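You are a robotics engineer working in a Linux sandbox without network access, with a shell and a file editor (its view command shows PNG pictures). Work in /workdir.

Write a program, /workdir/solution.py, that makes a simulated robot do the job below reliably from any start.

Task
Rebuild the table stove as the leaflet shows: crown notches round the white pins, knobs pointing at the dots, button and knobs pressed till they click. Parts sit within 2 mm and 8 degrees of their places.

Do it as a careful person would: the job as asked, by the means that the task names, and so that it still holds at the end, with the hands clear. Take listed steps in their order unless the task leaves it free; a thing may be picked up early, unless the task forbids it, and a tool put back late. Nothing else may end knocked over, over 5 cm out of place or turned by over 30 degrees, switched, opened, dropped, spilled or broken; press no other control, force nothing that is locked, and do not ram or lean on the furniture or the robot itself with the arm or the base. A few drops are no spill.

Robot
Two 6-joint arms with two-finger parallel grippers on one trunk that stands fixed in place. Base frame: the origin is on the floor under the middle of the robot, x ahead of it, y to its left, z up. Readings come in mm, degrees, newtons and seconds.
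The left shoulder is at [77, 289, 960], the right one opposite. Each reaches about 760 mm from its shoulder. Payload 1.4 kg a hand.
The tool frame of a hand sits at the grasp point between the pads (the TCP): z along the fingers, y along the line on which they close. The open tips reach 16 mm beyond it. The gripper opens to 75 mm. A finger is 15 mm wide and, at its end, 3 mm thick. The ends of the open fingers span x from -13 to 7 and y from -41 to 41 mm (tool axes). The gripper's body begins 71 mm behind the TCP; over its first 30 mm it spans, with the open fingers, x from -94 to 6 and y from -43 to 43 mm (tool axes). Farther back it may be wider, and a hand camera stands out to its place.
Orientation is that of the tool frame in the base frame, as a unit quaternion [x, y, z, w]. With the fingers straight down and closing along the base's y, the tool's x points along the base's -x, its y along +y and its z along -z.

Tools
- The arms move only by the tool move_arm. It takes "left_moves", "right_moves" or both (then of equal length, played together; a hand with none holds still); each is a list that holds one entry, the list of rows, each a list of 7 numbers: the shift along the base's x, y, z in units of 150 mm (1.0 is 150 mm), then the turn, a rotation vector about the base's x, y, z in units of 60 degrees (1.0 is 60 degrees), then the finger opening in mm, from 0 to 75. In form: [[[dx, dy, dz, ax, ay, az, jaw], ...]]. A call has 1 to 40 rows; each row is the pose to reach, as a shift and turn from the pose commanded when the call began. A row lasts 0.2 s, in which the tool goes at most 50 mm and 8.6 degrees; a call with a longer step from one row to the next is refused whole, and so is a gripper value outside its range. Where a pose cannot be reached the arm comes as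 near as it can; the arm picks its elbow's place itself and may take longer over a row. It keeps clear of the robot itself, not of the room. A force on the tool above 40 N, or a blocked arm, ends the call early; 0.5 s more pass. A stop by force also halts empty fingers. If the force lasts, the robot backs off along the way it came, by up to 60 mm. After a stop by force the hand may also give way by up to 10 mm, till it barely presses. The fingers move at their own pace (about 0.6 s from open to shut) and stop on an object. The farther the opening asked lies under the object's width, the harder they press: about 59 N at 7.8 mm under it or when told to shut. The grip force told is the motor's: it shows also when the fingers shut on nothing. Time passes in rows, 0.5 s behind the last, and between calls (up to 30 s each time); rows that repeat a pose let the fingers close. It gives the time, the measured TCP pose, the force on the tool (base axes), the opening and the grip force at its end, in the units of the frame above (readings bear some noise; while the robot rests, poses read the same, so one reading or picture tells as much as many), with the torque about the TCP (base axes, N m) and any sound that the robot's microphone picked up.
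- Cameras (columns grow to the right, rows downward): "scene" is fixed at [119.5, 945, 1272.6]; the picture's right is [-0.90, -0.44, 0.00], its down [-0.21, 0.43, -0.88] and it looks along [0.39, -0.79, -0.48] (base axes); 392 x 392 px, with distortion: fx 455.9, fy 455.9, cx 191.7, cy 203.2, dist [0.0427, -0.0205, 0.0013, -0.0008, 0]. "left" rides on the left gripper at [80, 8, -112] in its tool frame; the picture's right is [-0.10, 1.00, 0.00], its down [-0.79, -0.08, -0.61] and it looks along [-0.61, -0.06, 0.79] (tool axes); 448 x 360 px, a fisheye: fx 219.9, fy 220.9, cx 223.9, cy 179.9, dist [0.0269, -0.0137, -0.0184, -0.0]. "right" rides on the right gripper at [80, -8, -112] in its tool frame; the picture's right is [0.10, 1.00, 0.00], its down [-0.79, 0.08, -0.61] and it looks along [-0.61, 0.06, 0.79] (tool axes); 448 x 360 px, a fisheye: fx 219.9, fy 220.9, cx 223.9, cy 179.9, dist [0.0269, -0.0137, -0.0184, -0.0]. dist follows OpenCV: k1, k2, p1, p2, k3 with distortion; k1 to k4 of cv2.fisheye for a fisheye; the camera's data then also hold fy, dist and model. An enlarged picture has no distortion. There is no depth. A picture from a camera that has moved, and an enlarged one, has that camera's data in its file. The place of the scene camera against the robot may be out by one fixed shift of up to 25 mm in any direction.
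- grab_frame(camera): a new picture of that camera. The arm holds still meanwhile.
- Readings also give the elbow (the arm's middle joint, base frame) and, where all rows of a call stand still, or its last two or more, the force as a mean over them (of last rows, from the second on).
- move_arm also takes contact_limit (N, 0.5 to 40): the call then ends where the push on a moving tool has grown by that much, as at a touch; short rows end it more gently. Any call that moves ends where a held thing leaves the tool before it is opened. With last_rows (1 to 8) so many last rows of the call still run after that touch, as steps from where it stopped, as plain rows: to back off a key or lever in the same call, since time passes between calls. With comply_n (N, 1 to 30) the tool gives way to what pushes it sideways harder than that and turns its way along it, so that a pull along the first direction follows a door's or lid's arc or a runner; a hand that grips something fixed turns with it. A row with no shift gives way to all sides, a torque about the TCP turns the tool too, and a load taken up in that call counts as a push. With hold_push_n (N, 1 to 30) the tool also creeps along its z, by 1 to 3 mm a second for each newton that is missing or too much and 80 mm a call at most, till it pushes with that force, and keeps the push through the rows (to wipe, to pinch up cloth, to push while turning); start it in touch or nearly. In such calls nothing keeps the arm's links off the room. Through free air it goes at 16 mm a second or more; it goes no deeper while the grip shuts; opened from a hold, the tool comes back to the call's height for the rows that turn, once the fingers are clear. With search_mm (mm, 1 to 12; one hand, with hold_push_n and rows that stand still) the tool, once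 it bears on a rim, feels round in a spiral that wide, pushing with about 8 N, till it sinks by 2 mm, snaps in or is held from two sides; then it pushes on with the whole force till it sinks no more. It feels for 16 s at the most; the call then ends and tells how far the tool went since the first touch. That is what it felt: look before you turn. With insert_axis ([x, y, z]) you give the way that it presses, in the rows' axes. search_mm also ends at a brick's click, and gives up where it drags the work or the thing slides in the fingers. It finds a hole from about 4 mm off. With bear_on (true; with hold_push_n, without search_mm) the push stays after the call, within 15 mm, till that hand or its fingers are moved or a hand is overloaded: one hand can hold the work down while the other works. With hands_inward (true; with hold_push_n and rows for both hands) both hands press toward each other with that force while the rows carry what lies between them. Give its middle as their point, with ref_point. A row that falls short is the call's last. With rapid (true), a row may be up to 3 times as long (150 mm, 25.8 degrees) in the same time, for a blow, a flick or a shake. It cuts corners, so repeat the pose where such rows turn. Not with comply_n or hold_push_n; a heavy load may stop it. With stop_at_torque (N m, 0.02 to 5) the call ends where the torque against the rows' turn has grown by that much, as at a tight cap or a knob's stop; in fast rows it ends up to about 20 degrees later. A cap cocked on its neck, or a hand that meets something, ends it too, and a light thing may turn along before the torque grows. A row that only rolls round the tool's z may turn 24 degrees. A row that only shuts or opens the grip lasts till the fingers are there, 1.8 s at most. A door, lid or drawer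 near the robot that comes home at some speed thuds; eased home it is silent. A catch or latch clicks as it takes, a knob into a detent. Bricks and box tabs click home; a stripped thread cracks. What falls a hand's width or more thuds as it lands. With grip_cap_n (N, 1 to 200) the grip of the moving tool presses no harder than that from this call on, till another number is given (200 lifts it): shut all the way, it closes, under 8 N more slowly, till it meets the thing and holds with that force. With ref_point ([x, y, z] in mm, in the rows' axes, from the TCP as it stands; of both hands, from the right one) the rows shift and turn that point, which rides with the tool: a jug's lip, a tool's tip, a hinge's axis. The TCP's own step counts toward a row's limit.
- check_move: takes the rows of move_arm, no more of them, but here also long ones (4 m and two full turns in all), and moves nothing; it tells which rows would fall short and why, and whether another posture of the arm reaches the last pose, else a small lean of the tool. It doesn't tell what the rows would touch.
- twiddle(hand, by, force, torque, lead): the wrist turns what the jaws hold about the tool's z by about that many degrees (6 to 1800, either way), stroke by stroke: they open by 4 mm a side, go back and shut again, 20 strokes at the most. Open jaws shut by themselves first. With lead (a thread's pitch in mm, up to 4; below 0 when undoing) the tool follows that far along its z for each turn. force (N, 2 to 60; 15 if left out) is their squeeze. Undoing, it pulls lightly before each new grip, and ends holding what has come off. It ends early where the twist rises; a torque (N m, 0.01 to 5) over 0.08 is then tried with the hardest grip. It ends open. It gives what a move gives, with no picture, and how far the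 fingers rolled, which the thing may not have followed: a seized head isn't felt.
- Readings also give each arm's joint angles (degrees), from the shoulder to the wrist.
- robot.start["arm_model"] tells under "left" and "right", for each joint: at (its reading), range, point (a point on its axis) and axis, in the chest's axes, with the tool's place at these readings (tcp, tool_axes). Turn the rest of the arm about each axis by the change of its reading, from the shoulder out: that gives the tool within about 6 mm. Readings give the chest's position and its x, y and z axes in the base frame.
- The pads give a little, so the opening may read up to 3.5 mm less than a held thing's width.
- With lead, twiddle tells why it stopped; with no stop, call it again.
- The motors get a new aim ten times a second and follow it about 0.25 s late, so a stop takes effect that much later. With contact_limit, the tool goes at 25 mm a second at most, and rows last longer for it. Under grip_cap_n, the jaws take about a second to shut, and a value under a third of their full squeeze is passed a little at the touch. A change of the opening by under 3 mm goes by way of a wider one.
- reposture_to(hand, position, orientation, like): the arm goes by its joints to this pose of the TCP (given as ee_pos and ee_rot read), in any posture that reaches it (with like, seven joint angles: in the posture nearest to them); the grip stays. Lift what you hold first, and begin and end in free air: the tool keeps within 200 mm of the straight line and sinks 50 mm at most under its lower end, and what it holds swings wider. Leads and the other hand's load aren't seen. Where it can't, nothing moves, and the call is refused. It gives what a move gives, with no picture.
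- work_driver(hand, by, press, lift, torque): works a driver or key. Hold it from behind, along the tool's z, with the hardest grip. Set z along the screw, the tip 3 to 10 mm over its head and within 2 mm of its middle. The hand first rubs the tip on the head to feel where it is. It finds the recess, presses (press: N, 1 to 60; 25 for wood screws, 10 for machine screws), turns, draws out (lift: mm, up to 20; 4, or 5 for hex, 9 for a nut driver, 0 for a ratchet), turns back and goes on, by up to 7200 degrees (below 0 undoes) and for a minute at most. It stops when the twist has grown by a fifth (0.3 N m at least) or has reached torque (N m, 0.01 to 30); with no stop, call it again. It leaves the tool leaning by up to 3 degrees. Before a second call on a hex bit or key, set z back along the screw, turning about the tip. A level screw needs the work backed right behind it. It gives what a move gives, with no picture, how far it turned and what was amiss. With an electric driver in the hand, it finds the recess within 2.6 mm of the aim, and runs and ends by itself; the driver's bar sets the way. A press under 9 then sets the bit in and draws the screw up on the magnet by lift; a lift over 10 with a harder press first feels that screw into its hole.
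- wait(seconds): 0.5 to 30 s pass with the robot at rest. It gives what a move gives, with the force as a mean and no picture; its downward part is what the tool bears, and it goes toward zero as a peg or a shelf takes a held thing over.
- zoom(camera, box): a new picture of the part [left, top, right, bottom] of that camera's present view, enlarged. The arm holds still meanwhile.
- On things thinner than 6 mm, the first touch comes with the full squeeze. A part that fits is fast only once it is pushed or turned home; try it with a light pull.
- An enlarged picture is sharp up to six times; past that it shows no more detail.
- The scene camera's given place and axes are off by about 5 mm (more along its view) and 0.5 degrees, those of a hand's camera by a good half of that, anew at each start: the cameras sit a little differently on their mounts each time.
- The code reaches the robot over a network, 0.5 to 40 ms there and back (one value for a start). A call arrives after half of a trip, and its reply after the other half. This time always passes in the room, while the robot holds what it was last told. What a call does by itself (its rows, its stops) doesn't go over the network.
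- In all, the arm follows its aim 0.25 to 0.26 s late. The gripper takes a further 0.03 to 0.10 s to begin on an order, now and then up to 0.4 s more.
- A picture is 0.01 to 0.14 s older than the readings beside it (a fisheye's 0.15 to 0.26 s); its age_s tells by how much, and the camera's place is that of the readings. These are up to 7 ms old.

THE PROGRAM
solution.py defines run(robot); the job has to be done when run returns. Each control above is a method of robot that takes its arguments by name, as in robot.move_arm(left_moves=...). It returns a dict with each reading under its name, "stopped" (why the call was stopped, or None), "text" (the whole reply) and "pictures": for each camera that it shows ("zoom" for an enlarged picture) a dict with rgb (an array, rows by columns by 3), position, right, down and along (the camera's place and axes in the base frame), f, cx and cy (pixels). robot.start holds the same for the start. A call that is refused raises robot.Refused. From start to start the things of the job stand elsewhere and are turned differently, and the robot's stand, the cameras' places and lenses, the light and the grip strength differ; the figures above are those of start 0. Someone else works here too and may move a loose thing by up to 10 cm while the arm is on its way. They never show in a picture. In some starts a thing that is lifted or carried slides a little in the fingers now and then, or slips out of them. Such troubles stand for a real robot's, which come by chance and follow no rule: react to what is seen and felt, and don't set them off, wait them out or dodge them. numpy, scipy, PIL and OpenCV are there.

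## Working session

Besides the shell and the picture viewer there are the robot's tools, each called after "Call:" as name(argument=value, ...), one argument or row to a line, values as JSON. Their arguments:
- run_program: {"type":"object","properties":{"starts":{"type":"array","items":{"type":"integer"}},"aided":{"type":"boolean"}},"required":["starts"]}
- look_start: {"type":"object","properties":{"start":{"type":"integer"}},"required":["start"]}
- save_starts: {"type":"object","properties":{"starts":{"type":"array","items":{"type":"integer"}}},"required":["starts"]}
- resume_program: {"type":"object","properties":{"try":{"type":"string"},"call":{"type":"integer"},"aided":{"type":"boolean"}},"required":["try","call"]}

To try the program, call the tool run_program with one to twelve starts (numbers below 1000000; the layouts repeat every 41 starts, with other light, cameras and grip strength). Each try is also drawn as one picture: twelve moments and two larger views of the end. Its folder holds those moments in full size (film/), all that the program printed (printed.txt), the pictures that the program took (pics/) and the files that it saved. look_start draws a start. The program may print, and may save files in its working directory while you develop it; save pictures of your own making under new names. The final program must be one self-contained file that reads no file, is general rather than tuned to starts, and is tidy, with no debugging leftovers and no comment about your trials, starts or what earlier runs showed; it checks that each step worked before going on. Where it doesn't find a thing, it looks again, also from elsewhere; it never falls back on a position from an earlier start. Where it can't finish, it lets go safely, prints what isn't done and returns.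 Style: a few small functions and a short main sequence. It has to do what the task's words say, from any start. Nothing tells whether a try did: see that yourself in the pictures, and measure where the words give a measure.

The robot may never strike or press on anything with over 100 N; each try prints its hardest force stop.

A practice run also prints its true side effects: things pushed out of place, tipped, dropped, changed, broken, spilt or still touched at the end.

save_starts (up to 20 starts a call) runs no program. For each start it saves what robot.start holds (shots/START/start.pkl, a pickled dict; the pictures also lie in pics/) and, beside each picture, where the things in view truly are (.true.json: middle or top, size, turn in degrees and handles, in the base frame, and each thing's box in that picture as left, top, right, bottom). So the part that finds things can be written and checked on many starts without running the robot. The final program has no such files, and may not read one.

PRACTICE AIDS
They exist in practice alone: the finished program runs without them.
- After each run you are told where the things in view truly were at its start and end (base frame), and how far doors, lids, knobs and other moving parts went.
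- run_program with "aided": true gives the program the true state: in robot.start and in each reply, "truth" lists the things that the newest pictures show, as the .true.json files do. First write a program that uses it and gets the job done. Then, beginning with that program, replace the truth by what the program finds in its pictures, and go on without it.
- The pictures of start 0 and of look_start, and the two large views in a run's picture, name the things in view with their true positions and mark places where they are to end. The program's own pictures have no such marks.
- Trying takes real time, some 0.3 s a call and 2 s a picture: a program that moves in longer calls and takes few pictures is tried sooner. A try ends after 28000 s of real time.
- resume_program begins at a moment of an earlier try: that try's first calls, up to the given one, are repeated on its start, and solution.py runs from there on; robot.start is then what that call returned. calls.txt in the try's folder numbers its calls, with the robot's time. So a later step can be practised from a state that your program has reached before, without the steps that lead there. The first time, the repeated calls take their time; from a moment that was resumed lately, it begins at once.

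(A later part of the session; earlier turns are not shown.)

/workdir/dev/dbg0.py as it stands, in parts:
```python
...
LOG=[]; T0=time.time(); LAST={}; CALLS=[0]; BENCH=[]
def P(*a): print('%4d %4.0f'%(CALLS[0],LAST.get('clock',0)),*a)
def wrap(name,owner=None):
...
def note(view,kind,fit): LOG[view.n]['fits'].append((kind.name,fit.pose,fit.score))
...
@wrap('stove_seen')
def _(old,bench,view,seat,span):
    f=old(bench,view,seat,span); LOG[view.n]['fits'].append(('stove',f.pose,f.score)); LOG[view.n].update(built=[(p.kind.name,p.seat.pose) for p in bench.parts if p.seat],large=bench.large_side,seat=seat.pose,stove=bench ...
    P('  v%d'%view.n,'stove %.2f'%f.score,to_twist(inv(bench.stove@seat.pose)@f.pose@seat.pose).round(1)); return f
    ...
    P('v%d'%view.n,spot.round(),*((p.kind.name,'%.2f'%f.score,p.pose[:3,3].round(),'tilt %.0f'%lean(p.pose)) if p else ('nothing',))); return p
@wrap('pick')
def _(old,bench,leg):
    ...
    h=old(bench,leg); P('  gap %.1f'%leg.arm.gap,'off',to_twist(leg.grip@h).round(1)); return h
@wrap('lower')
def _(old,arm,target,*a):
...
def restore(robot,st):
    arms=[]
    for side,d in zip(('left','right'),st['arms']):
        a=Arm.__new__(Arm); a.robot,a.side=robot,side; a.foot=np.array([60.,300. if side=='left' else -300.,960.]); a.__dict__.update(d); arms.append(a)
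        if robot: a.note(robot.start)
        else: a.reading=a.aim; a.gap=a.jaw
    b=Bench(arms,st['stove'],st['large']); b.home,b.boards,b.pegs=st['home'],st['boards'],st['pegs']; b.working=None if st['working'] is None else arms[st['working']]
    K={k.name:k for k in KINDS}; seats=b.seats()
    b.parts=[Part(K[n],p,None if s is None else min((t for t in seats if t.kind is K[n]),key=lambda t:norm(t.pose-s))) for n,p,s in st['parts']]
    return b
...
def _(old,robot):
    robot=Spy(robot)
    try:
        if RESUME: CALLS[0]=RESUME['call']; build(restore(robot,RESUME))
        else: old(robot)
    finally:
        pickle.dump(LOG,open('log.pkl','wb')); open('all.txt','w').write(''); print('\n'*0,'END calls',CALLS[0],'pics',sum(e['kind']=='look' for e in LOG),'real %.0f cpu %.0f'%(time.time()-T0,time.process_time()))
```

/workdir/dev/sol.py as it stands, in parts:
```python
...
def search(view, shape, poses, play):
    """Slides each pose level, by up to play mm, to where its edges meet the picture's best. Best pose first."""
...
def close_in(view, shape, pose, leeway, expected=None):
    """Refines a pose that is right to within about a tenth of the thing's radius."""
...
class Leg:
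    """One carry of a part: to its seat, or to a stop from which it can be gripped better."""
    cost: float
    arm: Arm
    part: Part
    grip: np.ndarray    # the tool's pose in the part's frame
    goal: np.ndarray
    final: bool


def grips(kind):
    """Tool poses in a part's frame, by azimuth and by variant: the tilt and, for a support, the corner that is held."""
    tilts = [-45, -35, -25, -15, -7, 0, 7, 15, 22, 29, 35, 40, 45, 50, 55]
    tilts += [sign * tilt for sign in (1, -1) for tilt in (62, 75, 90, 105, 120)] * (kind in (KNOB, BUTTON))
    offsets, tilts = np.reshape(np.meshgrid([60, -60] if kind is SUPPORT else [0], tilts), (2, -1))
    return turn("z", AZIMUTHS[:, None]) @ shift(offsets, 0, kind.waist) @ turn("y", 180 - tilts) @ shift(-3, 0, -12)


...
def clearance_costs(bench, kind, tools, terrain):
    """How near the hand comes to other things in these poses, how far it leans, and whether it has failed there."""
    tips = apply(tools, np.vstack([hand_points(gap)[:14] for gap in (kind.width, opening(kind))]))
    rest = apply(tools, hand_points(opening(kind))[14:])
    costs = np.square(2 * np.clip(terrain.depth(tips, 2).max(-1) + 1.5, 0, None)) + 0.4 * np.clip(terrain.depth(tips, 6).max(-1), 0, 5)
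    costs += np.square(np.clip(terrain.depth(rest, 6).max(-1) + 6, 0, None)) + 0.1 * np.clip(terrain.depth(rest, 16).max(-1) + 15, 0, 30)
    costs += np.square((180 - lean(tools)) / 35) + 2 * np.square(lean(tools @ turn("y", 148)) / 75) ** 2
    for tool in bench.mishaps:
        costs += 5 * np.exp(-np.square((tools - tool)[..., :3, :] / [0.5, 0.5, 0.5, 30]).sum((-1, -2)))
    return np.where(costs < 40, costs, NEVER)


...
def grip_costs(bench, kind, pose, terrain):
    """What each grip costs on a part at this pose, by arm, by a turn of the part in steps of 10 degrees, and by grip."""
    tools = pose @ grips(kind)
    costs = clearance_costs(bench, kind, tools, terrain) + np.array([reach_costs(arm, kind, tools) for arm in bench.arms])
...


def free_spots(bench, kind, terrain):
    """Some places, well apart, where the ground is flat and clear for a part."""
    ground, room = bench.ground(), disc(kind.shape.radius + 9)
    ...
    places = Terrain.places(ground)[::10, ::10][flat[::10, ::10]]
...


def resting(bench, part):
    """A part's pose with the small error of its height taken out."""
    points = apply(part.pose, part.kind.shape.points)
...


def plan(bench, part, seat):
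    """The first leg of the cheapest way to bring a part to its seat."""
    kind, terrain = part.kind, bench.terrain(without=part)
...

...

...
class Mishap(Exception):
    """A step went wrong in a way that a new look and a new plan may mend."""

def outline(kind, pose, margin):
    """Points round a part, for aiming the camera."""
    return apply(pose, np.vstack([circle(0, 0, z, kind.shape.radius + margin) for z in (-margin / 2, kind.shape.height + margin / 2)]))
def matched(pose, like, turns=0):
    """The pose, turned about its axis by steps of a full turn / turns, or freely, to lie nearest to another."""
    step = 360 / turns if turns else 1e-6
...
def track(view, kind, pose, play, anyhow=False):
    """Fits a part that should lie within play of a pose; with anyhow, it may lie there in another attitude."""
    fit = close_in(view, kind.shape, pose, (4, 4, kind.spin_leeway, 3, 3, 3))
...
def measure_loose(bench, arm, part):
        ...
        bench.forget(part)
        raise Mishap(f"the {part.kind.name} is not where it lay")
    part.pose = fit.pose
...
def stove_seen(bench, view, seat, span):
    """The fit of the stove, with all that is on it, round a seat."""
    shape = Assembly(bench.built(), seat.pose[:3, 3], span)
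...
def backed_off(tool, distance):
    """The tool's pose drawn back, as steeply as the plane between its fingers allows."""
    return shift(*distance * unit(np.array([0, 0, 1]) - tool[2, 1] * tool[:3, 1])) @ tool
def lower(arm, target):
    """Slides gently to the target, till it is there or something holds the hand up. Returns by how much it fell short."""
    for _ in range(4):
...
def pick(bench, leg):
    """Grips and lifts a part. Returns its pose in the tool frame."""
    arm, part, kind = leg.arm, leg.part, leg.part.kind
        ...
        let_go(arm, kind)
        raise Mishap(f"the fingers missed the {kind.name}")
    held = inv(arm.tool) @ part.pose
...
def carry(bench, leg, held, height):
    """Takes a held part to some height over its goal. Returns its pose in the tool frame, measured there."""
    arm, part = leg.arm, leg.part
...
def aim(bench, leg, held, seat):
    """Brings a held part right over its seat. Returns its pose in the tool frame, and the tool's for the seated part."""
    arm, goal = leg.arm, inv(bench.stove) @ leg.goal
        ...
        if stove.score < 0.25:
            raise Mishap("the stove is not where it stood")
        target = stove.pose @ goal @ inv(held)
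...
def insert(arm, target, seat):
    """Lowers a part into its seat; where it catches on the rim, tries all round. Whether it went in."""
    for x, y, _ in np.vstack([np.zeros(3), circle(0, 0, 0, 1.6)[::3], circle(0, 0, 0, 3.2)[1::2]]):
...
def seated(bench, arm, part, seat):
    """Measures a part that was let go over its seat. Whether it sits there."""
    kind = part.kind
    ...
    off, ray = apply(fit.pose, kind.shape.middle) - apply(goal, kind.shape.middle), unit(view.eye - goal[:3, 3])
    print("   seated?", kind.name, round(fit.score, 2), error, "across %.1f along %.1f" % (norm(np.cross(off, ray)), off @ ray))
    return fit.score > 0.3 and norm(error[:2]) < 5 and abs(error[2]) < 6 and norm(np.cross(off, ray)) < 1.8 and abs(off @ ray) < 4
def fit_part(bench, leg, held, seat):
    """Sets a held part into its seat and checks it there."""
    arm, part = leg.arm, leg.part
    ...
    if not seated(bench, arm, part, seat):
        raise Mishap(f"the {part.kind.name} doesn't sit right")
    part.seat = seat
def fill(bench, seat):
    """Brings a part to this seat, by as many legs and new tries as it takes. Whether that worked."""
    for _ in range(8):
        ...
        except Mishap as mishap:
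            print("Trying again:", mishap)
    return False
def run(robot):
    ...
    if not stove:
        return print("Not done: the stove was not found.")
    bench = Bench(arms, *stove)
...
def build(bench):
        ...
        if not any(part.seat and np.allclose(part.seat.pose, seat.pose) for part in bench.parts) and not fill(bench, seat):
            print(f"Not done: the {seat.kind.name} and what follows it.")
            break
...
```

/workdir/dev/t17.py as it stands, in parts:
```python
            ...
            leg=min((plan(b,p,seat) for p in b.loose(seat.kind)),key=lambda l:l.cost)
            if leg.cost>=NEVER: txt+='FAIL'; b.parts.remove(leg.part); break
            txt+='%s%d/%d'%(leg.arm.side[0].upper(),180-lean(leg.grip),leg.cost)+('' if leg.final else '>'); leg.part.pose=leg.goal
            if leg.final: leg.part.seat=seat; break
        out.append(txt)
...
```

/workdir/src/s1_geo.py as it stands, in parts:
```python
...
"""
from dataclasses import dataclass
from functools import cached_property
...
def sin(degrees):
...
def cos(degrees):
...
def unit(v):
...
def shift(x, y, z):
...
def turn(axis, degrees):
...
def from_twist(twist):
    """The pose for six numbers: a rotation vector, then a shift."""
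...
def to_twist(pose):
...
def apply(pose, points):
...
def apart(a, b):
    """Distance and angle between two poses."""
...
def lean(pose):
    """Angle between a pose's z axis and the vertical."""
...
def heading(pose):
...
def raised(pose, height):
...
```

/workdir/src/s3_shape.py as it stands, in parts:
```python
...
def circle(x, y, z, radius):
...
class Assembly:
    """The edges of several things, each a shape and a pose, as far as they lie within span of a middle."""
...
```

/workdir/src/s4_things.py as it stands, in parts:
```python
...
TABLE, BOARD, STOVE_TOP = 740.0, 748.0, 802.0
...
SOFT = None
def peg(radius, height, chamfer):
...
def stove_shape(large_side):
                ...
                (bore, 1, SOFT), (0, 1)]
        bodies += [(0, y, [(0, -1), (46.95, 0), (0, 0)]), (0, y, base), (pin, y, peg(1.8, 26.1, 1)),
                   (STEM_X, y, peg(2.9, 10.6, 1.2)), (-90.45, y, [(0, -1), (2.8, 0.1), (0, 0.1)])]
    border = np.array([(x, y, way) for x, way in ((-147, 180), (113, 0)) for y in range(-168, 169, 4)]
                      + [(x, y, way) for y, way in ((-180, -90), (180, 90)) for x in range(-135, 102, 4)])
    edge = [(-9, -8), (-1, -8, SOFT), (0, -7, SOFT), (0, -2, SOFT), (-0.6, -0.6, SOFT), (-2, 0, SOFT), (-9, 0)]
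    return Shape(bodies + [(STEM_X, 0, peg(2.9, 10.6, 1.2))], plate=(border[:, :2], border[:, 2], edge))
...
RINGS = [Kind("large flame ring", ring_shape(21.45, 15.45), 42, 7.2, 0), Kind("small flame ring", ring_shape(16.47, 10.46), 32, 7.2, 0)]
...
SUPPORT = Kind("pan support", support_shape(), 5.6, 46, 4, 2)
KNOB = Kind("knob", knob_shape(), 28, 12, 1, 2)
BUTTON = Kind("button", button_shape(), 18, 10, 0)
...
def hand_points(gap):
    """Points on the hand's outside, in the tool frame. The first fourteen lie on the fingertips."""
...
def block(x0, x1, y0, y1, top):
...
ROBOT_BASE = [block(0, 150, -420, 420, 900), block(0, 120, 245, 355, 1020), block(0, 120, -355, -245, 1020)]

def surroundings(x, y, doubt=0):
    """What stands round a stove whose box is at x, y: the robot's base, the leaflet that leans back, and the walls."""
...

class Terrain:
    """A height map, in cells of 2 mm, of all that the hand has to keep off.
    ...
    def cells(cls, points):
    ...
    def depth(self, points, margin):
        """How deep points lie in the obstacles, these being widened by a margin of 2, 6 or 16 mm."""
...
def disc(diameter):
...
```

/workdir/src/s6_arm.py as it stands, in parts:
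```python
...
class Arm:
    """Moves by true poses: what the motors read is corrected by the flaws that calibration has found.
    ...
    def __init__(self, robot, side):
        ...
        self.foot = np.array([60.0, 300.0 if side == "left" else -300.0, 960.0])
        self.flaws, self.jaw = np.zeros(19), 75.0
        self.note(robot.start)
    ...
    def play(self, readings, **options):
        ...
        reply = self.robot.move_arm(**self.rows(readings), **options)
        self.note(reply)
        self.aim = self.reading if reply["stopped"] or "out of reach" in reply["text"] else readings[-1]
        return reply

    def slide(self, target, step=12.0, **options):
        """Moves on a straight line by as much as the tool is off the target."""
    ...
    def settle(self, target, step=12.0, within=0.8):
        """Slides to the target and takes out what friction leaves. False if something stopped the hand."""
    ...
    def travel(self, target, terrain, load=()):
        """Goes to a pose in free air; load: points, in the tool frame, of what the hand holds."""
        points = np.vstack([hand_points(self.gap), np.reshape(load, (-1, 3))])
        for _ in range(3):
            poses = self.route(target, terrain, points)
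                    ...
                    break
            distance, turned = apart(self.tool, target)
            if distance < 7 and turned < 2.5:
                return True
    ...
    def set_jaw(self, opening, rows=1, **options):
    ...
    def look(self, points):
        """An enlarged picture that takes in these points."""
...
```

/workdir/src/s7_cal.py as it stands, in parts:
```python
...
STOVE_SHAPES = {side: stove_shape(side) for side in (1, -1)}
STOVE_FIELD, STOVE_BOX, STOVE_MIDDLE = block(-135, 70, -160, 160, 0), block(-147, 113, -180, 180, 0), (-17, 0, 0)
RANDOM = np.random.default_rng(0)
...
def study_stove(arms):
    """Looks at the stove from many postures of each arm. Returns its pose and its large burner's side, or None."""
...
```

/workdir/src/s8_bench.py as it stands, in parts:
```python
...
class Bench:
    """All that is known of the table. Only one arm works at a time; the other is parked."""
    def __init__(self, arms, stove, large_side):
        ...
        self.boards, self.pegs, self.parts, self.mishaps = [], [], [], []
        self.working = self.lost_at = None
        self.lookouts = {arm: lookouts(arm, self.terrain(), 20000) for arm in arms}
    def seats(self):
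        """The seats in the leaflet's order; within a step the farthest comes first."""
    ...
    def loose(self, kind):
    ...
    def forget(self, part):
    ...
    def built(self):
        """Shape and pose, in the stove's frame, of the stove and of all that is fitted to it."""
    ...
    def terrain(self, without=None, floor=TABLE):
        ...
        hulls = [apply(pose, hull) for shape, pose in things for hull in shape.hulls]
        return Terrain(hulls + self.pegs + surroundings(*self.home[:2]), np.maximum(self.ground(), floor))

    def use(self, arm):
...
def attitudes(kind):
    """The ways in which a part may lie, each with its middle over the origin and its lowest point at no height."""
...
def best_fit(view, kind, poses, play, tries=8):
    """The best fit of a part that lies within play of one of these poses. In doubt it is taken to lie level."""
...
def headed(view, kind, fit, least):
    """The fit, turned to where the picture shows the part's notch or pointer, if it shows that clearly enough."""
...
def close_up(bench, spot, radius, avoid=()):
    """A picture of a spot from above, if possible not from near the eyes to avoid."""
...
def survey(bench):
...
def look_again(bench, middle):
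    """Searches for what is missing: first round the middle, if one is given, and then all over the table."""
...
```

View /workdir/v/m.png

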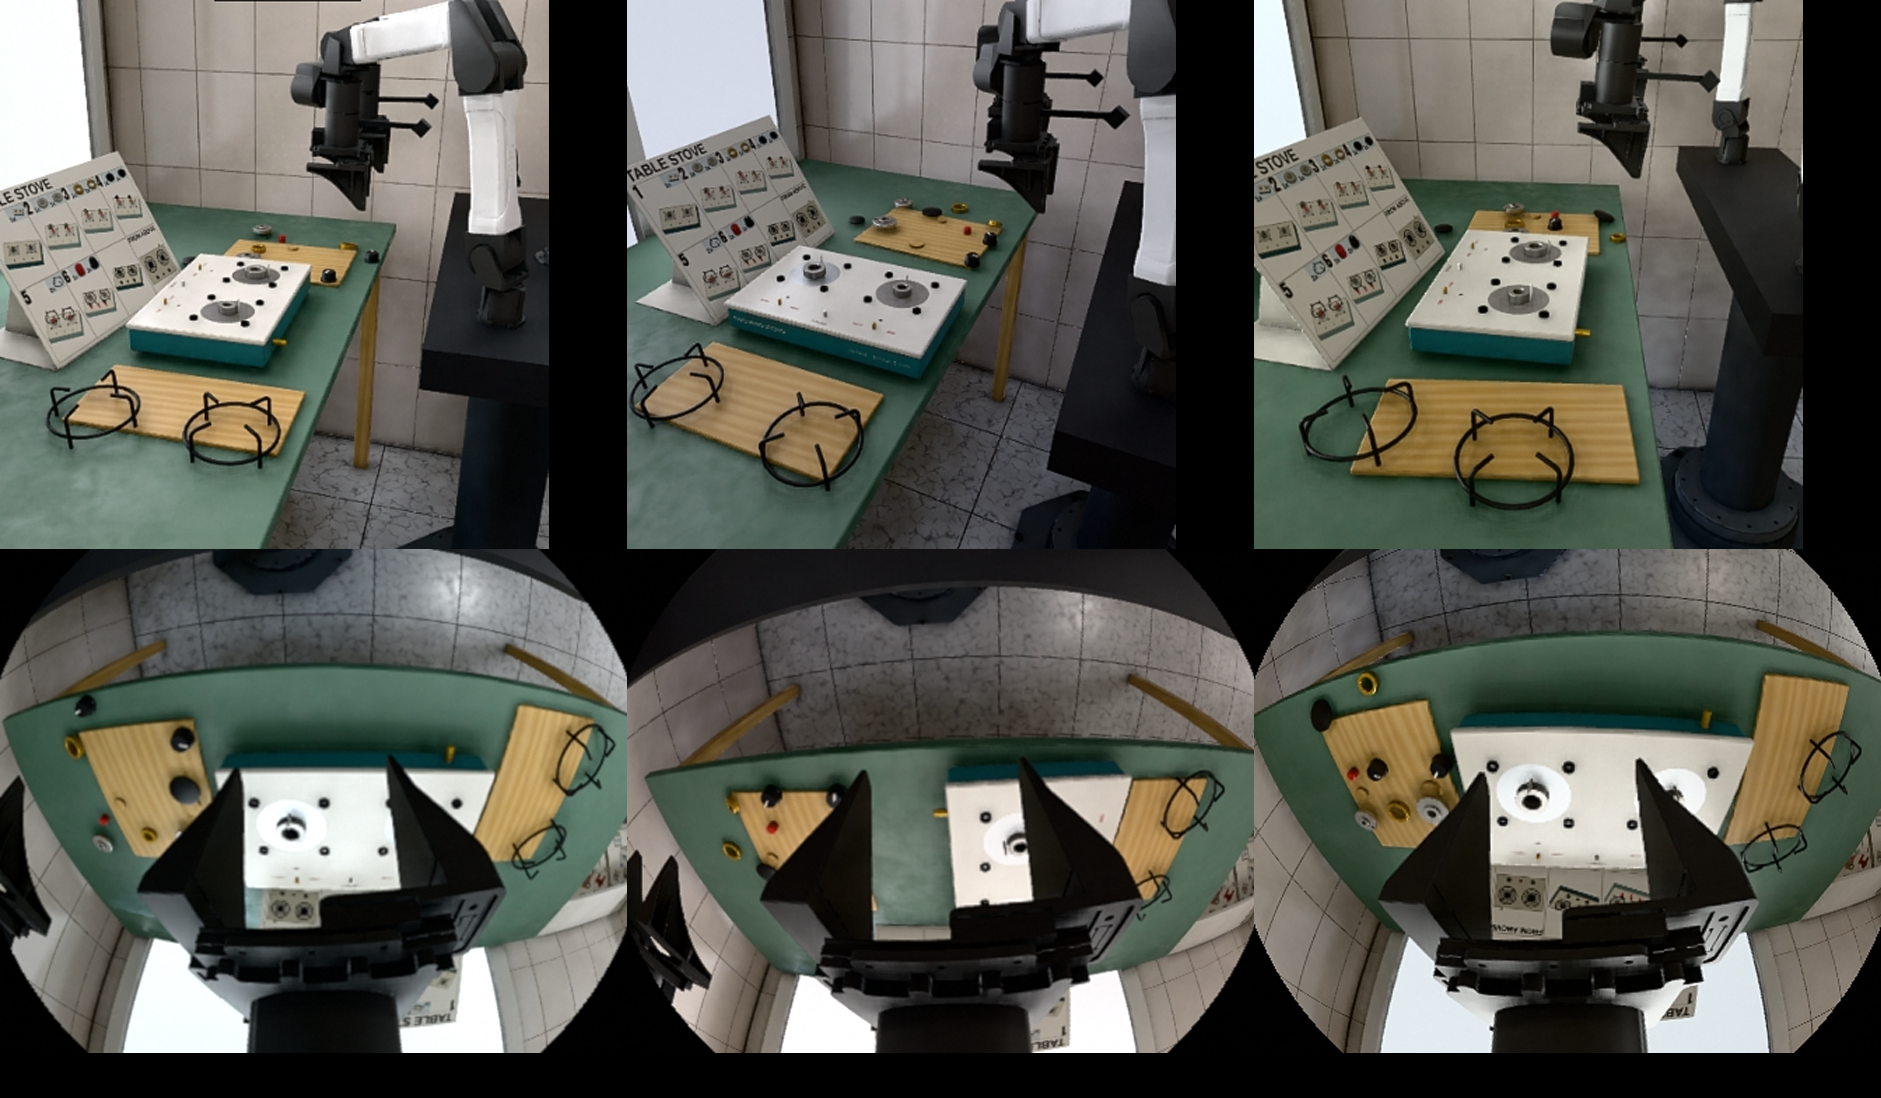

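```bash
cd /workdir; python3 - <<'E'
s=open('src/s4_things.py').read()
s=s.replace("((-147, 180), (113, 0))","((-147.95, 180), (92.25, 0))").replace("range(-135, 102, 4)","range(-136, 82, 4)")
s=s.replace("[(-9, -8), (-1, -8, SOFT), (0, -7, SOFT), (0, -2, SOFT), (-0.6, -0.6, SOFT), (-2, 0, SOFT), (-9, 0)]","[(-9, -8.2), (-0.8, -8.2, SOFT), (0, -7.4, SOFT), (0, -4, SOFT), (-1.2, -1.2, SOFT), (-4, 0, SOFT), (-9, 0)]")
s=s.replace("peg(1.8, 26.1, 1)","peg(1.8, 25, 1)")
a=s.index("def surroundings"); b=s.index("class Terrain")
s=s[:a]+'''def surroundings(x, y, doubt=0, parts=()):
    """What stands round a stove whose box is at x, y: the robot's base, the leaflet that leans back, and the walls.

    parts: (x, y, radius) of loose things. The leaflet's place is known only roughly, but it ends short of them.
    """
    beside = [(at - y, radius + 18) for ahead, at, radius in parts if ahead + radius + 18 > x + 145]
    right = max([-258 - doubt] + [at + room for at, room in beside if at < -200])
    left = min([198 + doubt] + [at - room for at, room in beside if at > 150])
    leaflet = [block(x + 145 + 0.55 * z, x + 420, y + right, y + left, TABLE + z + 14) for z in range(0, 266, 14)]
    return ROBOT_BASE + leaflet + [block(0, 960, -800, y - 730 + doubt / 2, 2000), block(x + 420, 960, -800, 800, 2000)]


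'''+s[b:]
open('src/s4_things.py','w').write(s)
s=open('src/s7_cal.py').read()
s=s.replace("STOVE_FIELD, STOVE_BOX, STOVE_MIDDLE = block(-135, 70, -160, 160, 0), block(-147, 113, -180, 180, 0), (-17, 0, 0)",
"STOVE_FIELD, STOVE_BOX, STOVE_MIDDLE = block(-135, 70, -160, 160, 0), block(-148, 92, -180, 180, 0), (-17, 0, 0)\nGAS_INLET = block(92, 114, -152, -115, -20)")
open('src/s7_cal.py','w').write(s)
s=open('src/s8_bench.py').read()
s=s.replace("""        return Terrain(hulls + self.pegs + surroundings(*self.home[:2]), np.maximum(self.ground(), floor))""",
"""        room = surroundings(*self.home[:2], parts=[(*part.pose[:2, 3], part.kind.shape.radius) for part in self.parts if not part.seat])
        return Terrain(hulls + self.pegs + room + [apply(self.stove, GAS_INLET)], np.maximum(self.ground(), floor))""")
open('src/s8_bench.py','w').write(s)
s=open('src/s6_arm.py').read()
s=s.replace("self.flaws, self.jaw = np.zeros(19), 75.0","self.flaws, self.jaw, self.sounds = np.zeros(19), 75.0, \"\"")
s=s.replace("""        self.note(reply)
        self.aim =""","""        self.note(reply)
        self.sounds += reply["text"].partition("heard:")[2].partition("\\n")[0]
        self.aim =""")
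s=s.replace('''        """Goes to a pose in free air; load: points, in the tool frame, of what the hand holds."""
        points = np.vstack([hand_points(self.gap), np.reshape(load, (-1, 3))])
''','''        """Goes to a pose in free air; load: points, in the tool frame, of what the hand holds. Halts if that is lost."""
        points, gap = np.vstack([hand_points(self.gap), np.reshape(load, (-1, 3))]), self.gap
''')
s=s.replace('''                    break
            distance, turned''','''                    break
            if len(load) and self.gap < 0.5 * gap:
                break
            distance, turned''')
open('src/s6_arm.py','w').write(s)
E
cat > src/s9a_plan.py <<'E'


# ---------------------------------------------------------------- choosing grips and stops

AZIMUTHS = np.arange(5, 360, 10)
NEVER = 1000.0


@dataclass
class Leg:
    """One move of a part: to its "seat", or to a place where it can be gripped better, as a "stop" or by a "drag"."""
    cost: float
    way: str = None
    arm: Arm = None
    part: Part = None
    grip: np.ndarray = None     # the tool's pose in the part's frame
    goal: np.ndarray = None


def grips(kind):
    """Tool poses in a part's frame, by azimuth and by variant: the tilt and, for a support, the corner that is held."""
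    tilts = [-45, -35, -25, -15, -7, 0, 7, 15, 22, 29, 35, 40, 44, 48, 52, 56, 64]
    tilts += [-62, 75, -75, 90, -90, 105, -105, 120, -120] * (kind in (KNOB, BUTTON))
    offsets, tilts = np.reshape(np.meshgrid([60, -60] if kind is SUPPORT else [0], tilts), (2, -1))
    return turn("z", AZIMUTHS[:, None]) @ shift(offsets, 0, kind.waist) @ turn("y", 180 - tilts) @ shift(-3, 0, -12)


def opening(kind):
    return kind.width + (16 if kind is SUPPORT else 10)


def hover(kind):
    return 80 if kind is SUPPORT else 55


def clearance_costs(bench, tools, gaps, terrain):
    """How near the hand comes to other things in these poses, how far it leans, and whether it has failed there."""
    tips = apply(tools, np.vstack([hand_points(gap)[:14] for gap in gaps]))
    rest = apply(tools, hand_points(max(gaps))[14:])
    costs = np.square(2 * np.clip(terrain.depth(tips, 2).max(-1) + 1.5, 0, None)) + 0.4 * np.clip(terrain.depth(tips, 6).max(-1), 0, 5)
    costs += np.square(np.clip(terrain.depth(rest, 6).max(-1) + 6, 0, None)) + 0.1 * np.clip(terrain.depth(rest, 16).max(-1) + 15, 0, 30)
    costs += np.square((180 - lean(tools)) / 35) + 2 * np.square(lean(tools @ turn("y", 148)) / 75) ** 2
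    for tool in bench.mishaps:
        costs += 5 * np.exp(-np.square((tools - tool)[..., :3, :] / [0.5, 0.5, 0.5, 30]).sum((-1, -2)))
    return np.where(costs < 40, costs, NEVER)


def reach_costs(arm, kind, tools):
    leeway = np.minimum(arm.leeway(tools), arm.leeway(raised(tools, hover(kind))))
    return np.where(leeway > 1.5, 6 * np.exp(-np.maximum(leeway, 0) / 5), NEVER)


def grip_costs(bench, kind, pose, terrain):
    """What each grip costs on a part at this pose, by arm, by a turn of the part in steps of 10 degrees, and by grip."""
    tools = pose @ grips(kind)
    costs = clearance_costs(bench, tools, (kind.width, opening(kind)), terrain)
    costs = costs + np.array([reach_costs(arm, kind, tools) for arm in bench.arms])
    costs = np.stack([np.roll(costs, -steps, 1) for steps in range(36)], 1).astype(np.float32)
    return costs + NEVER * (kind is SUPPORT and AZIMUTHS[:, None] % 90 != 45)


def free_spots(bench, kind, terrain):
    """Some places, well apart, where the ground is flat and clear for a part."""
    ground, room = bench.ground(), disc(kind.shape.radius + 9)
    flat = cv2.dilate(terrain.heights, room) - cv2.erode(ground, room) < 1
    places = Terrain.places(ground)[::10, ::10][flat[::10, ::10]]
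    places = places[(places[:, 0] > bench.boards[0][:, 0].min()) & (places[:, 0] < 620) & (places[:, 1] > -380) & (places[:, 1] < 560)]
    spots = []
    for place in sorted(places, key=lambda place: np.hypot(place[0] - 330, place[1])):
        if all(norm(place - spot) > 38 + 0.12 * abs(place[1]) for spot in spots):
            spots.append(place)
    return spots[:40]


def resting(bench, part):
    """A part's pose with the small error of its height taken out."""
    points = apply(part.pose, part.kind.shape.points)
    sunk = (bench.ground()[tuple(Terrain.cells(points).T)] - points[:, 2]).max()
    return raised(part.pose, sunk) if abs(sunk) < 8 and lean(part.pose) < 3 else part.pose


def drags(bench, part, terrain):
    """Legs that slide a part a short way under the shut fingertips. Each cost includes the best grip after it."""
    kind, pose = part.kind, resting(bench, part)
    points, middle = apply(pose, kind.shape.points), apply(pose, kind.shape.middle)
    hands = (turn("z", AZIMUTHS[:, None, None]) @ turn("y", 180 - np.array([[0], [20], [40], [48], [54], [60]]))
             @ turn("z", np.arange(-90, 91, 45)) @ shift(-3, 0, -16)).reshape(-1, 4, 4)
    for way in np.c_[cos(AZIMUTHS[::3]), sin(AZIMUTHS[::3]), np.zeros(12)]:
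        touch = middle - way * (kind.shape.radius - 3 if kind in RINGS else 0.3 * kind.shape.height)
        touch[2] = points[np.argsort(norm(points[:, :2] - touch[:2], axis=1))[:12], 2].max()
        blocked = [terrain.depth(points + length * way, 2).max() > max(terrain.depth(points, 2).max(), 0) + 2 for length in range(5, 46, 5)]
        move, tools = shift(*way * 5 * np.argmax(blocked + [True]) * 0.8), shift(*touch) @ hands
        if norm(move[:3, 3]) > 10:
            costs = np.max([clearance_costs(bench, ends, (0,), terrain) + [reach_costs(arm, kind, ends) for arm in bench.arms]
                            for ends in (tools, move @ tools)], 0)
            k, best = np.unravel_index(costs.argmin(), costs.shape)
            cost = costs.min() + grip_costs(bench, kind, move @ pose, terrain).min()
            yield Leg(cost, "drag", bench.arms[k], part, inv(pose) @ tools[best], move @ pose)


def plan(bench, part, seat):
    """The first leg of the cheapest way to bring a part to its seat."""
    kind, terrain = part.kind, bench.terrain(without=part)
    start = grip_costs(bench, kind, resting(bench, part), terrain)[:, :1]

    def leg(way, goal, costs):
        k, steps, *grip = np.unravel_index((start + costs).argmin(), costs.shape)
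        return Leg((start + costs).min(), way, bench.arms[k], part, grips(kind)[tuple(grip)], goal @ turn("z", 10 * steps))

    def onward(costs, end):
        return costs + 3 + (costs + end).min((0, 2, 3), keepdims=True)

    seated = grip_costs(bench, kind, bench.stove @ seat.pose, terrain)
    seated += NEVER * (np.arange(36) * kind.turns % 36 > 0)[:, None, None]
    lying = lean(part.pose) > 50
    legs = [Leg(NEVER) if lying else leg("seat", bench.stove @ seat.pose, seated)]
    if legs[0].cost > start.min() + seated.min() + 4:
        stops = [(shift(*spot), grip_costs(bench, kind, shift(*spot), terrain)) for spot in free_spots(bench, kind, terrain)]
        legs += [leg("stop", pose, onward(costs, seated.min(1, keepdims=True))) for pose, costs in stops]
        if lying and stops:
            upright = np.min([costs.min((1, 2), keepdims=True) for _, costs in stops], 0) + seated.min() + 5
            turned = [raised(pose, kind.width / 2) @ turn("z", yaw) @ turn("y", 90) @ shift(*-kind.shape.middle)
                      for pose, _ in stops[:12] for yaw in range(0, 360, 45)]
            legs += [leg("stop", pose, onward(grip_costs(bench, kind, pose, terrain), upright)) for pose in turned]
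    if min(leg.cost for leg in legs) > seated.min() + 22 and kind is not SUPPORT:
        legs += [replace(leg, cost=leg.cost + seated.min() + 10) for leg in drags(bench, part, terrain)]
    return min(legs, key=lambda leg: leg.cost)
E
sed -i 's/^from dataclasses import dataclass/from dataclasses import dataclass, replace/' src/s1_geo.py
cat > src/s9b_act.py <<'E'


# ---------------------------------------------------------------- measuring from close by

class Mishap(Exception):
    """A step went wrong in a way that a new look and a new plan may mend."""


def outline(kind, pose, margin):
    """Points round a part, for aiming the camera."""
    return apply(pose, np.vstack([circle(0, 0, z, kind.shape.radius + margin) for z in (-margin / 2, kind.shape.height + margin / 2)]))


def matched(pose, like, turns=0):
    """The pose, turned about its axis by steps of a full turn / turns, or freely, to lie nearest to another."""
    step = 360 / turns if turns else 1e-6
    return pose @ turn("z", step * np.round(heading(inv(pose) @ like) / step))


def track(view, kind, pose, play, anyhow=False):
    """Fits a part that should lie within play of a pose; with anyhow, it may lie there in another attitude."""
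    fit = close_in(view, kind.shape, pose, (4, 4, kind.spin_leeway, 3, 3, 3))
    if fit.score < 0.72:
        tilts = from_twist(np.array([(a, b, 0, 0, 0, 0) for a in (0, -9, 9) for b in (0, -9, 9)], float))
        fit = max(fit, best_fit(view, kind, pose @ tilts, play), key=lambda fit: fit.score)
    if fit.score < 0.6 and anyhow:
        spot = np.r_[apply(pose, kind.shape.middle)[:2], apply(pose, kind.shape.points)[:, 2].min()]
        fit = max(fit, best_fit(view, kind, shift(*spot) @ attitudes(kind), play, 14), key=lambda fit: fit.score)
    fit.pose = matched(fit.pose, pose, kind.turns * (kind.turns > 1))
    return headed(view, kind, fit, 0.2)


def measure_loose(bench, arm, part, play=14):
    """Measures a part that lies before the hand. Raises Mishap, with the part forgotten, if it isn't there."""
    fit = track(arm.look(outline(part.kind, part.pose, play)), part.kind, part.pose, play, anyhow=True)
    if fit.score < 0.42:
        bench.forget(part)
        raise Mishap(f"the {part.kind.name} is not where it lay")
    part.pose = fit.pose


def holds(arm, kind):
    return arm.jaw == 0 and max(0.5 * kind.shape.height * (kind is not SUPPORT), 1.2) < arm.gap < kind.width + 12


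def measure_held(bench, arm, part, held):
    """A held part's pose in the tool frame. Raises Mishap, with the part forgotten, if it has left the fingers."""
    kind, part.pose = part.kind, arm.tool @ held
    if not holds(arm, kind):
        bench.forget(part)
        raise Mishap(f"the {kind.name} has left the fingers")
    view = arm.look(outline(kind, part.pose, 6))
    fit = track(view, kind, part.pose, 6)
    if fit.score < 0.5:
        pivot = arm.tool @ shift(3, 0, 12)
        swung = pivot @ turn("y", np.arange(-60, 61, 10)) @ inv(pivot) @ part.pose
        fit = max(fit, headed(view, kind, best_fit(view, kind, swung, 10), 0.2), key=lambda fit: fit.score)
    if fit.score < 0.3:
        raise Mishap(f"the {kind.name} can't be made out in the fingers")
    return inv(arm.tool) @ fit.pose


def cover(view, kind, pose):
    for hull in kind.shape.hulls[:-1 if kind is SUPPORT else None]:
        view.cover(apply(pose, hull))


def stove_seen(bench, view, seat):
    """The fit of the stove, with all that is on it, round a seat."""
    shape, fits = Assembly(bench.built(), seat.pose[:3, 3], 220), []
    for play in (3, 6, 12):
        fits.append(close_in(view, shape, search(view, shape, bench.stove[None], play)[0], (0.7, 0.7, 1, 4, 4, 3), bench.stove))
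        if fits[-1].score > 0.6:
            break
    return max(fits, key=lambda fit: fit.score)


def find_stove_again(bench):
    """Looks for the stove from above, in case it was pushed."""
    shape, eyes = Assembly(bench.built(), np.zeros(3), 300), []
    for _ in range(2):
        view = close_up(bench, bench.stove[:3, 3], 300, eyes)
        poses = search(view, shape, bench.stove @ turn("z", np.arange(-24, 25, 1.5)), 120)[:3]
        fit = max((close_in(view, shape, pose, (0.7, 0.7, 2, 5, 5, 3)) for pose in poses), key=lambda fit: fit.score)
        if fit.score > 0.4:
            bench.stove = shift(*fit.pose[:2, 3], STOVE_TOP) @ turn("z", heading(fit.pose))
            return
        eyes.append(view.eye)


def seated(bench, arm, part, seat):
    """Measures a part that was let go over its seat. Whether it sits there."""
    kind = part.kind
    fit = track(arm.look(outline(kind, part.pose, 12)), kind, part.pose, 8, anyhow=True)
    view = arm.look(apply(bench.stove @ seat.pose, circle(0, 0, 0, 110)))
    cover(view, kind, fit.pose)
    goal = stove_seen(bench, view, seat).pose @ seat.pose
    part.pose = fit.pose
    error = to_twist(inv(goal) @ matched(fit.pose, goal, kind.turns))
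    off, ray = apply(fit.pose, kind.shape.middle) - apply(goal, kind.shape.middle), unit(view.eye - goal[:3, 3])
    print("   seated?", kind.name, round(fit.score, 2), error, "across %.1f along %.1f" % (norm(np.cross(off, ray)), off @ ray))
    return fit.score > 0.3 and norm(error[:2]) < 5 and abs(error[2]) < 6 and norm(np.cross(off, ray)) < 2 and abs(off @ ray) < 4


# ---------------------------------------------------------------- picking up and setting down

def backed_off(tool, distance):
    """The tool's pose drawn back, as steeply as the plane between its fingers allows."""
    return shift(*distance * unit(np.array([0, 0, 1]) - tool[2, 1] * tool[:3, 1])) @ tool


def lower(arm, target):
    """Slides gently to the target, till it is there or something holds the hand up. Returns by how much it fell short."""
    for _ in range(4):
        height = arm.tool[2, 3]
        arm.slide(target, 4, contact_limit=16)
        if apart(arm.tool, target)[0] < 0.9 or height - arm.tool[2, 3] < 0.5 < arm.tool[2, 3] - target[2, 3] - 1:
            break
    return arm.tool[2, 3] - target[2, 3]


def let_go(arm, kind):
    arm.set_jaw(max(opening(kind), arm.gap + 8), 2)
    arm.slide(backed_off(arm.tool, hover(kind)))


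def approach(bench, leg, jaw):
    """Brings the hand over a part, and measures the part from there."""
    arm, part, planned = leg.arm, leg.part, leg.part.pose
    bench.use(arm)
    arm.jaw = jaw
    above = raised if leg.way == "drag" else backed_off
    if not arm.travel(above(part.pose @ leg.grip, hover(part.kind)), bench.terrain()):
        bench.mishaps.append(part.pose @ leg.grip)
        raise Mishap(f"the hand didn't get to the {part.kind.name}")
    measure_loose(bench, arm, part)
    distance, turned = apart(part.pose, planned)
    if distance > 9 or turned > 7:
        raise Mishap(f"the {part.kind.name} lies otherwise than planned")


def pick(bench, leg):
    """Grips and lifts a part. Returns its pose in the tool frame."""
    arm, part, kind = leg.arm, leg.part, leg.part.kind
    approach(bench, leg, opening(kind))
    arm.settle(backed_off(part.pose @ leg.grip, 24))
    if kind is not SUPPORT:
        measure_loose(bench, arm, part)
    target = part.pose @ leg.grip
    arm.settle(backed_off(target, 21))
    if lower(arm, target) < 2.5:
        arm.set_jaw(0)
    if not holds(arm, kind):
        bench.mishaps.append(target)
        let_go(arm, kind)
        raise Mishap(f"the fingers missed the {kind.name}")
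    held = inv(arm.tool) @ part.pose
    arm.slide(raised(arm.tool, hover(kind)))
    return held


def drag(bench, leg):
    """Slides a part along under the shut fingertips."""
    arm, part = leg.arm, leg.part
    move = shift(*(leg.goal - part.pose)[:2, 3], 0)
    approach(bench, leg, 0)
    touch = part.pose @ leg.grip
    arm.settle(raised(touch, 12))
    arm.slide(raised(touch, -7), 3)
    arm.slide(move @ arm.tool, 3)
    arm.slide(raised(arm.tool, hover(part.kind)))
    before, part.pose = part.pose, move @ part.pose
    measure_loose(bench, arm, part, 40)
    if apart(part.pose, before)[0] < 8:
        bench.mishaps.append(touch)
        raise Mishap(f"the {part.kind.name} didn't slide")


def carry(bench, leg, held, height):
    """Takes a held part to some height over its goal. Returns its pose in the tool frame, measured there."""
    arm, part = leg.arm, leg.part
    load = apply(held, part.kind.shape.points[::5])
    arrived = arm.travel(raised(leg.goal, height) @ inv(held), bench.terrain(without=part), load)
    held = measure_held(bench, arm, part, held)
    if not arrived:
        raise Mishap(f"the hand didn't get there with the {part.kind.name}")
    return held


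def set_down(bench, leg, held):
    """Sets a held part down at its goal."""
    arm, part = leg.arm, leg.part
    arm.settle(raised(leg.goal, 8) @ inv(held))
    arm.slide(raised(leg.goal, -4) @ inv(held), 3)
    part.pose = arm.tool @ held
    let_go(arm, part.kind)


def put_back(bench, leg, held, origin):
    """Sets a part that is still held down where it came from."""
    arm, part = leg.arm, leg.part
    arm.slide(raised(arm.tool, 30))
    arm.travel(raised(origin, 45) @ inv(held), bench.terrain(without=part), apply(held, part.kind.shape.points[::5]))
    with suppress(Mishap):
        held = measure_held(bench, arm, part, held)
    set_down(bench, replace(leg, goal=origin), held)


# ---------------------------------------------------------------- fitting parts to the stove

def aim(bench, leg, held, seat):
    """Brings a held part right over its seat. Returns its pose in the tool frame, and the tool's for the seated part."""
    arm, goal = leg.arm, inv(bench.stove) @ leg.goal
    for _ in range(4):
        view = arm.look(apply(bench.stove @ seat.pose, circle(0, 0, 0, 110)))
        cover(view, seat.kind, arm.tool @ held)
        stove = stove_seen(bench, view, seat)
        if stove.score < 0.3:
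            bench.stove_doubted = True
            raise Mishap("the stove is not where it stood")
        target = stove.pose @ goal @ inv(held)
        distance, turned = apart(arm.tool, raised(target, seat.depth + 4))
        if arm.leeway(target) < -1:
            raise Mishap(f"the {seat.kind.name} has turned too far in the fingers")
        arm.settle(raised(target, seat.depth + 4), 8, 0.5)
        if distance < 4 and turned < 2:
            break
        held = measure_held(bench, arm, leg.part, held)
    return held, target


def insert(arm, target, seat):
    """Lowers a part into its seat; where it catches on the rim, tries all round. Whether it went in."""
    for x, y, _ in np.vstack([np.zeros(3), circle(0, 0, 0, 1.7)[::3], circle(0, 0, 0, 3.2)[1::2]]):
        if x or y:
            arm.settle(shift(x, y, seat.depth + 2) @ target, 4, 0.6)
        arm.slide(shift(x, y, seat.depth - 9) @ target, 2.5)
        if arm.tool[2, 3] - target[2, 3] < seat.depth - 3.5:
            return True
    return False


def press(arm, target, seat):
    """Pushes a part home, a knob or the button till it snaps in. Whether that worked."""
    start, snaps = arm.aim, seat.kind in (KNOB, BUTTON)
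    way = arm.tool[2, 3] - target[2, 3]
    for beyond in (4, 9, 16, 24):
        arm.play(raised(start, -np.linspace(0, way + beyond, 6)[1:] if beyond == 4 else -way - np.full(2, beyond)))
        home = "snap" in arm.sounds or "click" in arm.sounds if snaps else arm.tool[2, 3] - target[2, 3] < 1.5
        if home or beyond > 4 and not snaps:
            break
    arm.play(raised(arm.aim, np.full(2, beyond - 2)))
    return home


def fit_part(bench, leg, held, seat):
    """Sets a held part into its seat and checks it there."""
    arm, part = leg.arm, leg.part
    for _ in range(2):
        held, target = aim(bench, leg, held, seat)
        arm.sounds = ""
        if insert(arm, target, seat) and press(arm, target, seat):
            break
        arm.slide(raised(target, seat.depth + 25))
        held = measure_held(bench, arm, part, held)
    else:
        raise Mishap(f"the {part.kind.name} doesn't go in")
    part.pose = arm.tool @ held
    let_go(arm, part.kind)
    if not seated(bench, arm, part, seat):
        raise Mishap(f"the {part.kind.name} doesn't sit right")
    part.seat = seat


def move(bench, leg, seat):
    """Carries out a leg. After a mishap the hand is empty."""
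    if leg.way == "drag":
        return drag(bench, leg)
    held, origin = pick(bench, leg), leg.part.pose
    try:
        if leg.way == "seat":
            fit_part(bench, leg, carry(bench, leg, held, seat.depth + 25), seat)
        else:
            set_down(bench, leg, carry(bench, leg, held, 45))
    except Mishap:
        if holds(leg.arm, seat.kind):
            bench.mishaps.append(leg.goal @ leg.grip)
            put_back(bench, leg, held, origin)
        raise


def fill(bench, seat):
    """Brings a part to this seat, by as many legs and new tries as it takes. Whether that worked."""
    for _ in range(14):
        if bench.stove_doubted:
            bench.stove_doubted = find_stove_again(bench)
        if not bench.loose(seat.kind):
            look_again(bench, bench.lost_at)
        if not bench.loose(seat.kind):
            return False
        leg = min((plan(bench, part, seat) for part in bench.loose(seat.kind)), key=lambda leg: leg.cost)
        if leg.cost >= NEVER:
            bench.forget(bench.loose(seat.kind)[0])
            continue
        try:
            move(bench, leg, seat)
        except Mishap as mishap:
            print("Trying again:", mishap)
        if leg.part.seat:
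            return True
    return False


def run(robot):
    arms = [Arm(robot, "left"), Arm(robot, "right")]
    stove = study_stove(arms)
    if not stove:
        return print("Not done: the stove was not found.")
    bench = Bench(arms, *stove)
    survey(bench)
    build(bench)


def build(bench):
    for seat in bench.seats():
        if not fill(bench, seat):
            print(f"Not done: the {seat.kind.name} and what follows it.")
            break
    bench.use(None)
E
sed -i 's/^from dataclasses import/from contextlib import suppress\nfrom dataclasses import/' src/s1_geo.py
sed -i 's/        self.working = self.lost_at = None/        self.working, self.lost_at, self.stove_doubted = None, None, False/' src/s8_bench.py
python3 - <<'E'
s=open('/workdir/dev/dbg0.py').read()
s=s.replace("""def _(old,bench,view,seat,span):
    f=old(bench,view,seat,span);""","""def _(old,bench,view,seat):
    f=old(bench,view,seat);""")
a=s.index("@wrap('pick')"); b=s.index("@wrap('lower')")
s=s[:a]+"""@wrap('move')
def _(old,bench,leg,seat):
    P('LEG',leg.way,leg.part.kind.name,leg.arm.side,'cost %.1f tilt %.0f'%(leg.cost,180-lean(leg.grip)),leg.part.pose[:3,3].round(),'->',leg.goal[:3,3].round()); old(bench,leg,seat)
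@wrap('pick')
def _(old,bench,leg):
    h=old(bench,leg); P('  gap %.1f'%leg.arm.gap,'off',to_twist(leg.grip@h).round(1)); return h
@wrap('press')
def _(old,arm,target,seat):
    n=CALLS[0]; r=old(arm,target,seat); P('  press',r,'calls',CALLS[0]-n,(arm.tool-target)[:3,3].round(1),'F',arm.force); return r
"""+s[b:]
s=s.replace("def P(*a): print('%4d %4.0f'%(CALLS[0],LAST.get('clock',0)),*a)","""ALL=open('all.txt','w'); say=print
def P(*a): say('%4d %4.0f'%(CALLS[0],LAST.get('clock',0)),*a,file=ALL,flush=True)
def print(*a):
    P(*a)
    if not str(a[0]).startswith('  '): say(CALLS[0],*a)""").replace(" open('all.txt','w').write('');","").replace("print('\\n'*0,'END","print('END")
s=s.replace("a.__dict__.update(d);","a.__dict__.update(d); a.sounds='';")
s=s.replace("    finally:\n","    except Exception: print(traceback.format_exc()[-900:])\n    finally:\n")
open('/workdir/dev/dbg0.py','w').write(s)
s=open('/workdir/dev/t17.py').read()
s=s.replace("+('' if leg.final else '>'); leg.part.pose=leg.goal","+{'seat':'','stop':'>','drag':'~'}[leg.way]; leg.part.pose=leg.goal").replace("if leg.final:","if leg.way=='seat':").replace("b.parts.remove(leg.part); break","b.parts.remove(b.loose(seat.kind)[0]); break")
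open('/workdir/dev/t17.py','w').write(s)
E
dev/build.sh dev/dbg0.py; cd dev; (python3 t17.py 0 14 18 19 30 24 > o1.txt &  python3 t17.py 1 27 23 25 7 13 > o2.txt; wait); cat o1.txt o2.txt
```

```text
0 crow:R40/10>L24/1 crow:R40/6 ring:R14/4>L24/1 ring:R44/7 cap:R14/7>L24/2 cap:R48/22~R48/12 supp:L22/1 supp:L35/4 butt:R6/3>L6/0 knob:L6/0 knob:R6/4>R24/1 6s
14 crow:R22/5>L0/0 crow:R52/13 ring:R6/3>L6/0 ring:L7/0 cap:L24/4 cap:R29/5 supp:L7/0 supp:L7/0 knob:L0/0 butt:R29/3 knob:L6/0 4s
18 crow:R35/4 crow:R14/5>L7/0 ring:R35/3 ring:R14/4>L14/0 cap:L24/3 cap:R40/17~R44/12>L14/1 supp:L15/0 supp:L22/2 knob:R6/7>L35/4 butt:R6/6>L29/3 knob:L29/3 11s
19 crow:R35/12>L35/4 crow:R40/6 ring:R6/8>L35/4 ring:R40/3 cap:R6/10>L35/6 cap:R48/18~R48/10 supp:L35/3 supp:L40/5 knob:L29/3 butt:R6/3>L6/0 knob:R0/3>L6/0 10s
30 crow:R6/4>L7/0 crow:L29/3 ring:L6/0 ring:R14/4>L6/0 cap:R48/17>L7/0 cap:L6/2 supp:L15/0 supp:L40/5 knob:L29/3 butt:L35/5 knob:L6/6>L24/2 8s
24 crow:R48/11 ring:R60/16~R63/17>L24/1 ring:R7/6>L29/3 cap:L22/3 cap:R6/7>L35/4 supp:L22/2 supp:L29/3 knob:R0/3>L6/0 butt:R6/3>L6/0 knob:R0/3>L6/0 12s
1 crow:R29/3 crow:R6/3>L0/0 ring:R29/3 ring:R0/3>L6/0 cap:R24/4 cap:L14/1 supp:L7/0 supp:L22/1 knob:L0/0 butt:R44/8>L6/0 knob:L7/0 8s
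27 crow:R29/3 crow:R22/5>L0/0 ring:R29/2 ring:L14/1 cap:L15/5 cap:L14/2 supp:L14/0 supp:L29/2 knob:R6/0 butt:R22/2 knob:L104/19>L44/8>L0/0 17s
23 crow:R35/7>L0/0 crow:R24/1 ring:L7/0 ring:R24/1 cap:R22/5>L24/1 cap:R22/2 supp:L7/0 supp:L44/7 knob:L14/0 butt:R6/3>L6/0 knob:L22/2 4s
25 crow:R14/9>L35/4 crow:R48/9 ring:R7/7>L29/3 ring:R48/9 cap:L35/4 cap:L44/7 supp:L29/3 supp:L44/7 knob:R7/4>L14/0 butt:R0/10~R14/4>L14/0 knob:R24/2 10s
7 crow:R14/5>L7/0 crow:R6/4>L14/0 ring:R44/11>L14/0 ring:R48/9 cap:L14/1 cap:R6/5>L14/2 supp:L15/0 supp:L29/3 knob:L14/0 butt:R6/3>L6/0 knob:R14/1 7s
13 crow:R22/6>L14/1 crow:R48/9 ring:R24/5>L24/1 ring:L29/3 cap:R14/6>L24/2 cap:R44/5 supp:L15/1 supp:L44/6 butt:R6/3>L6/0 knob:L22/2 knob:R14/2 6s
```

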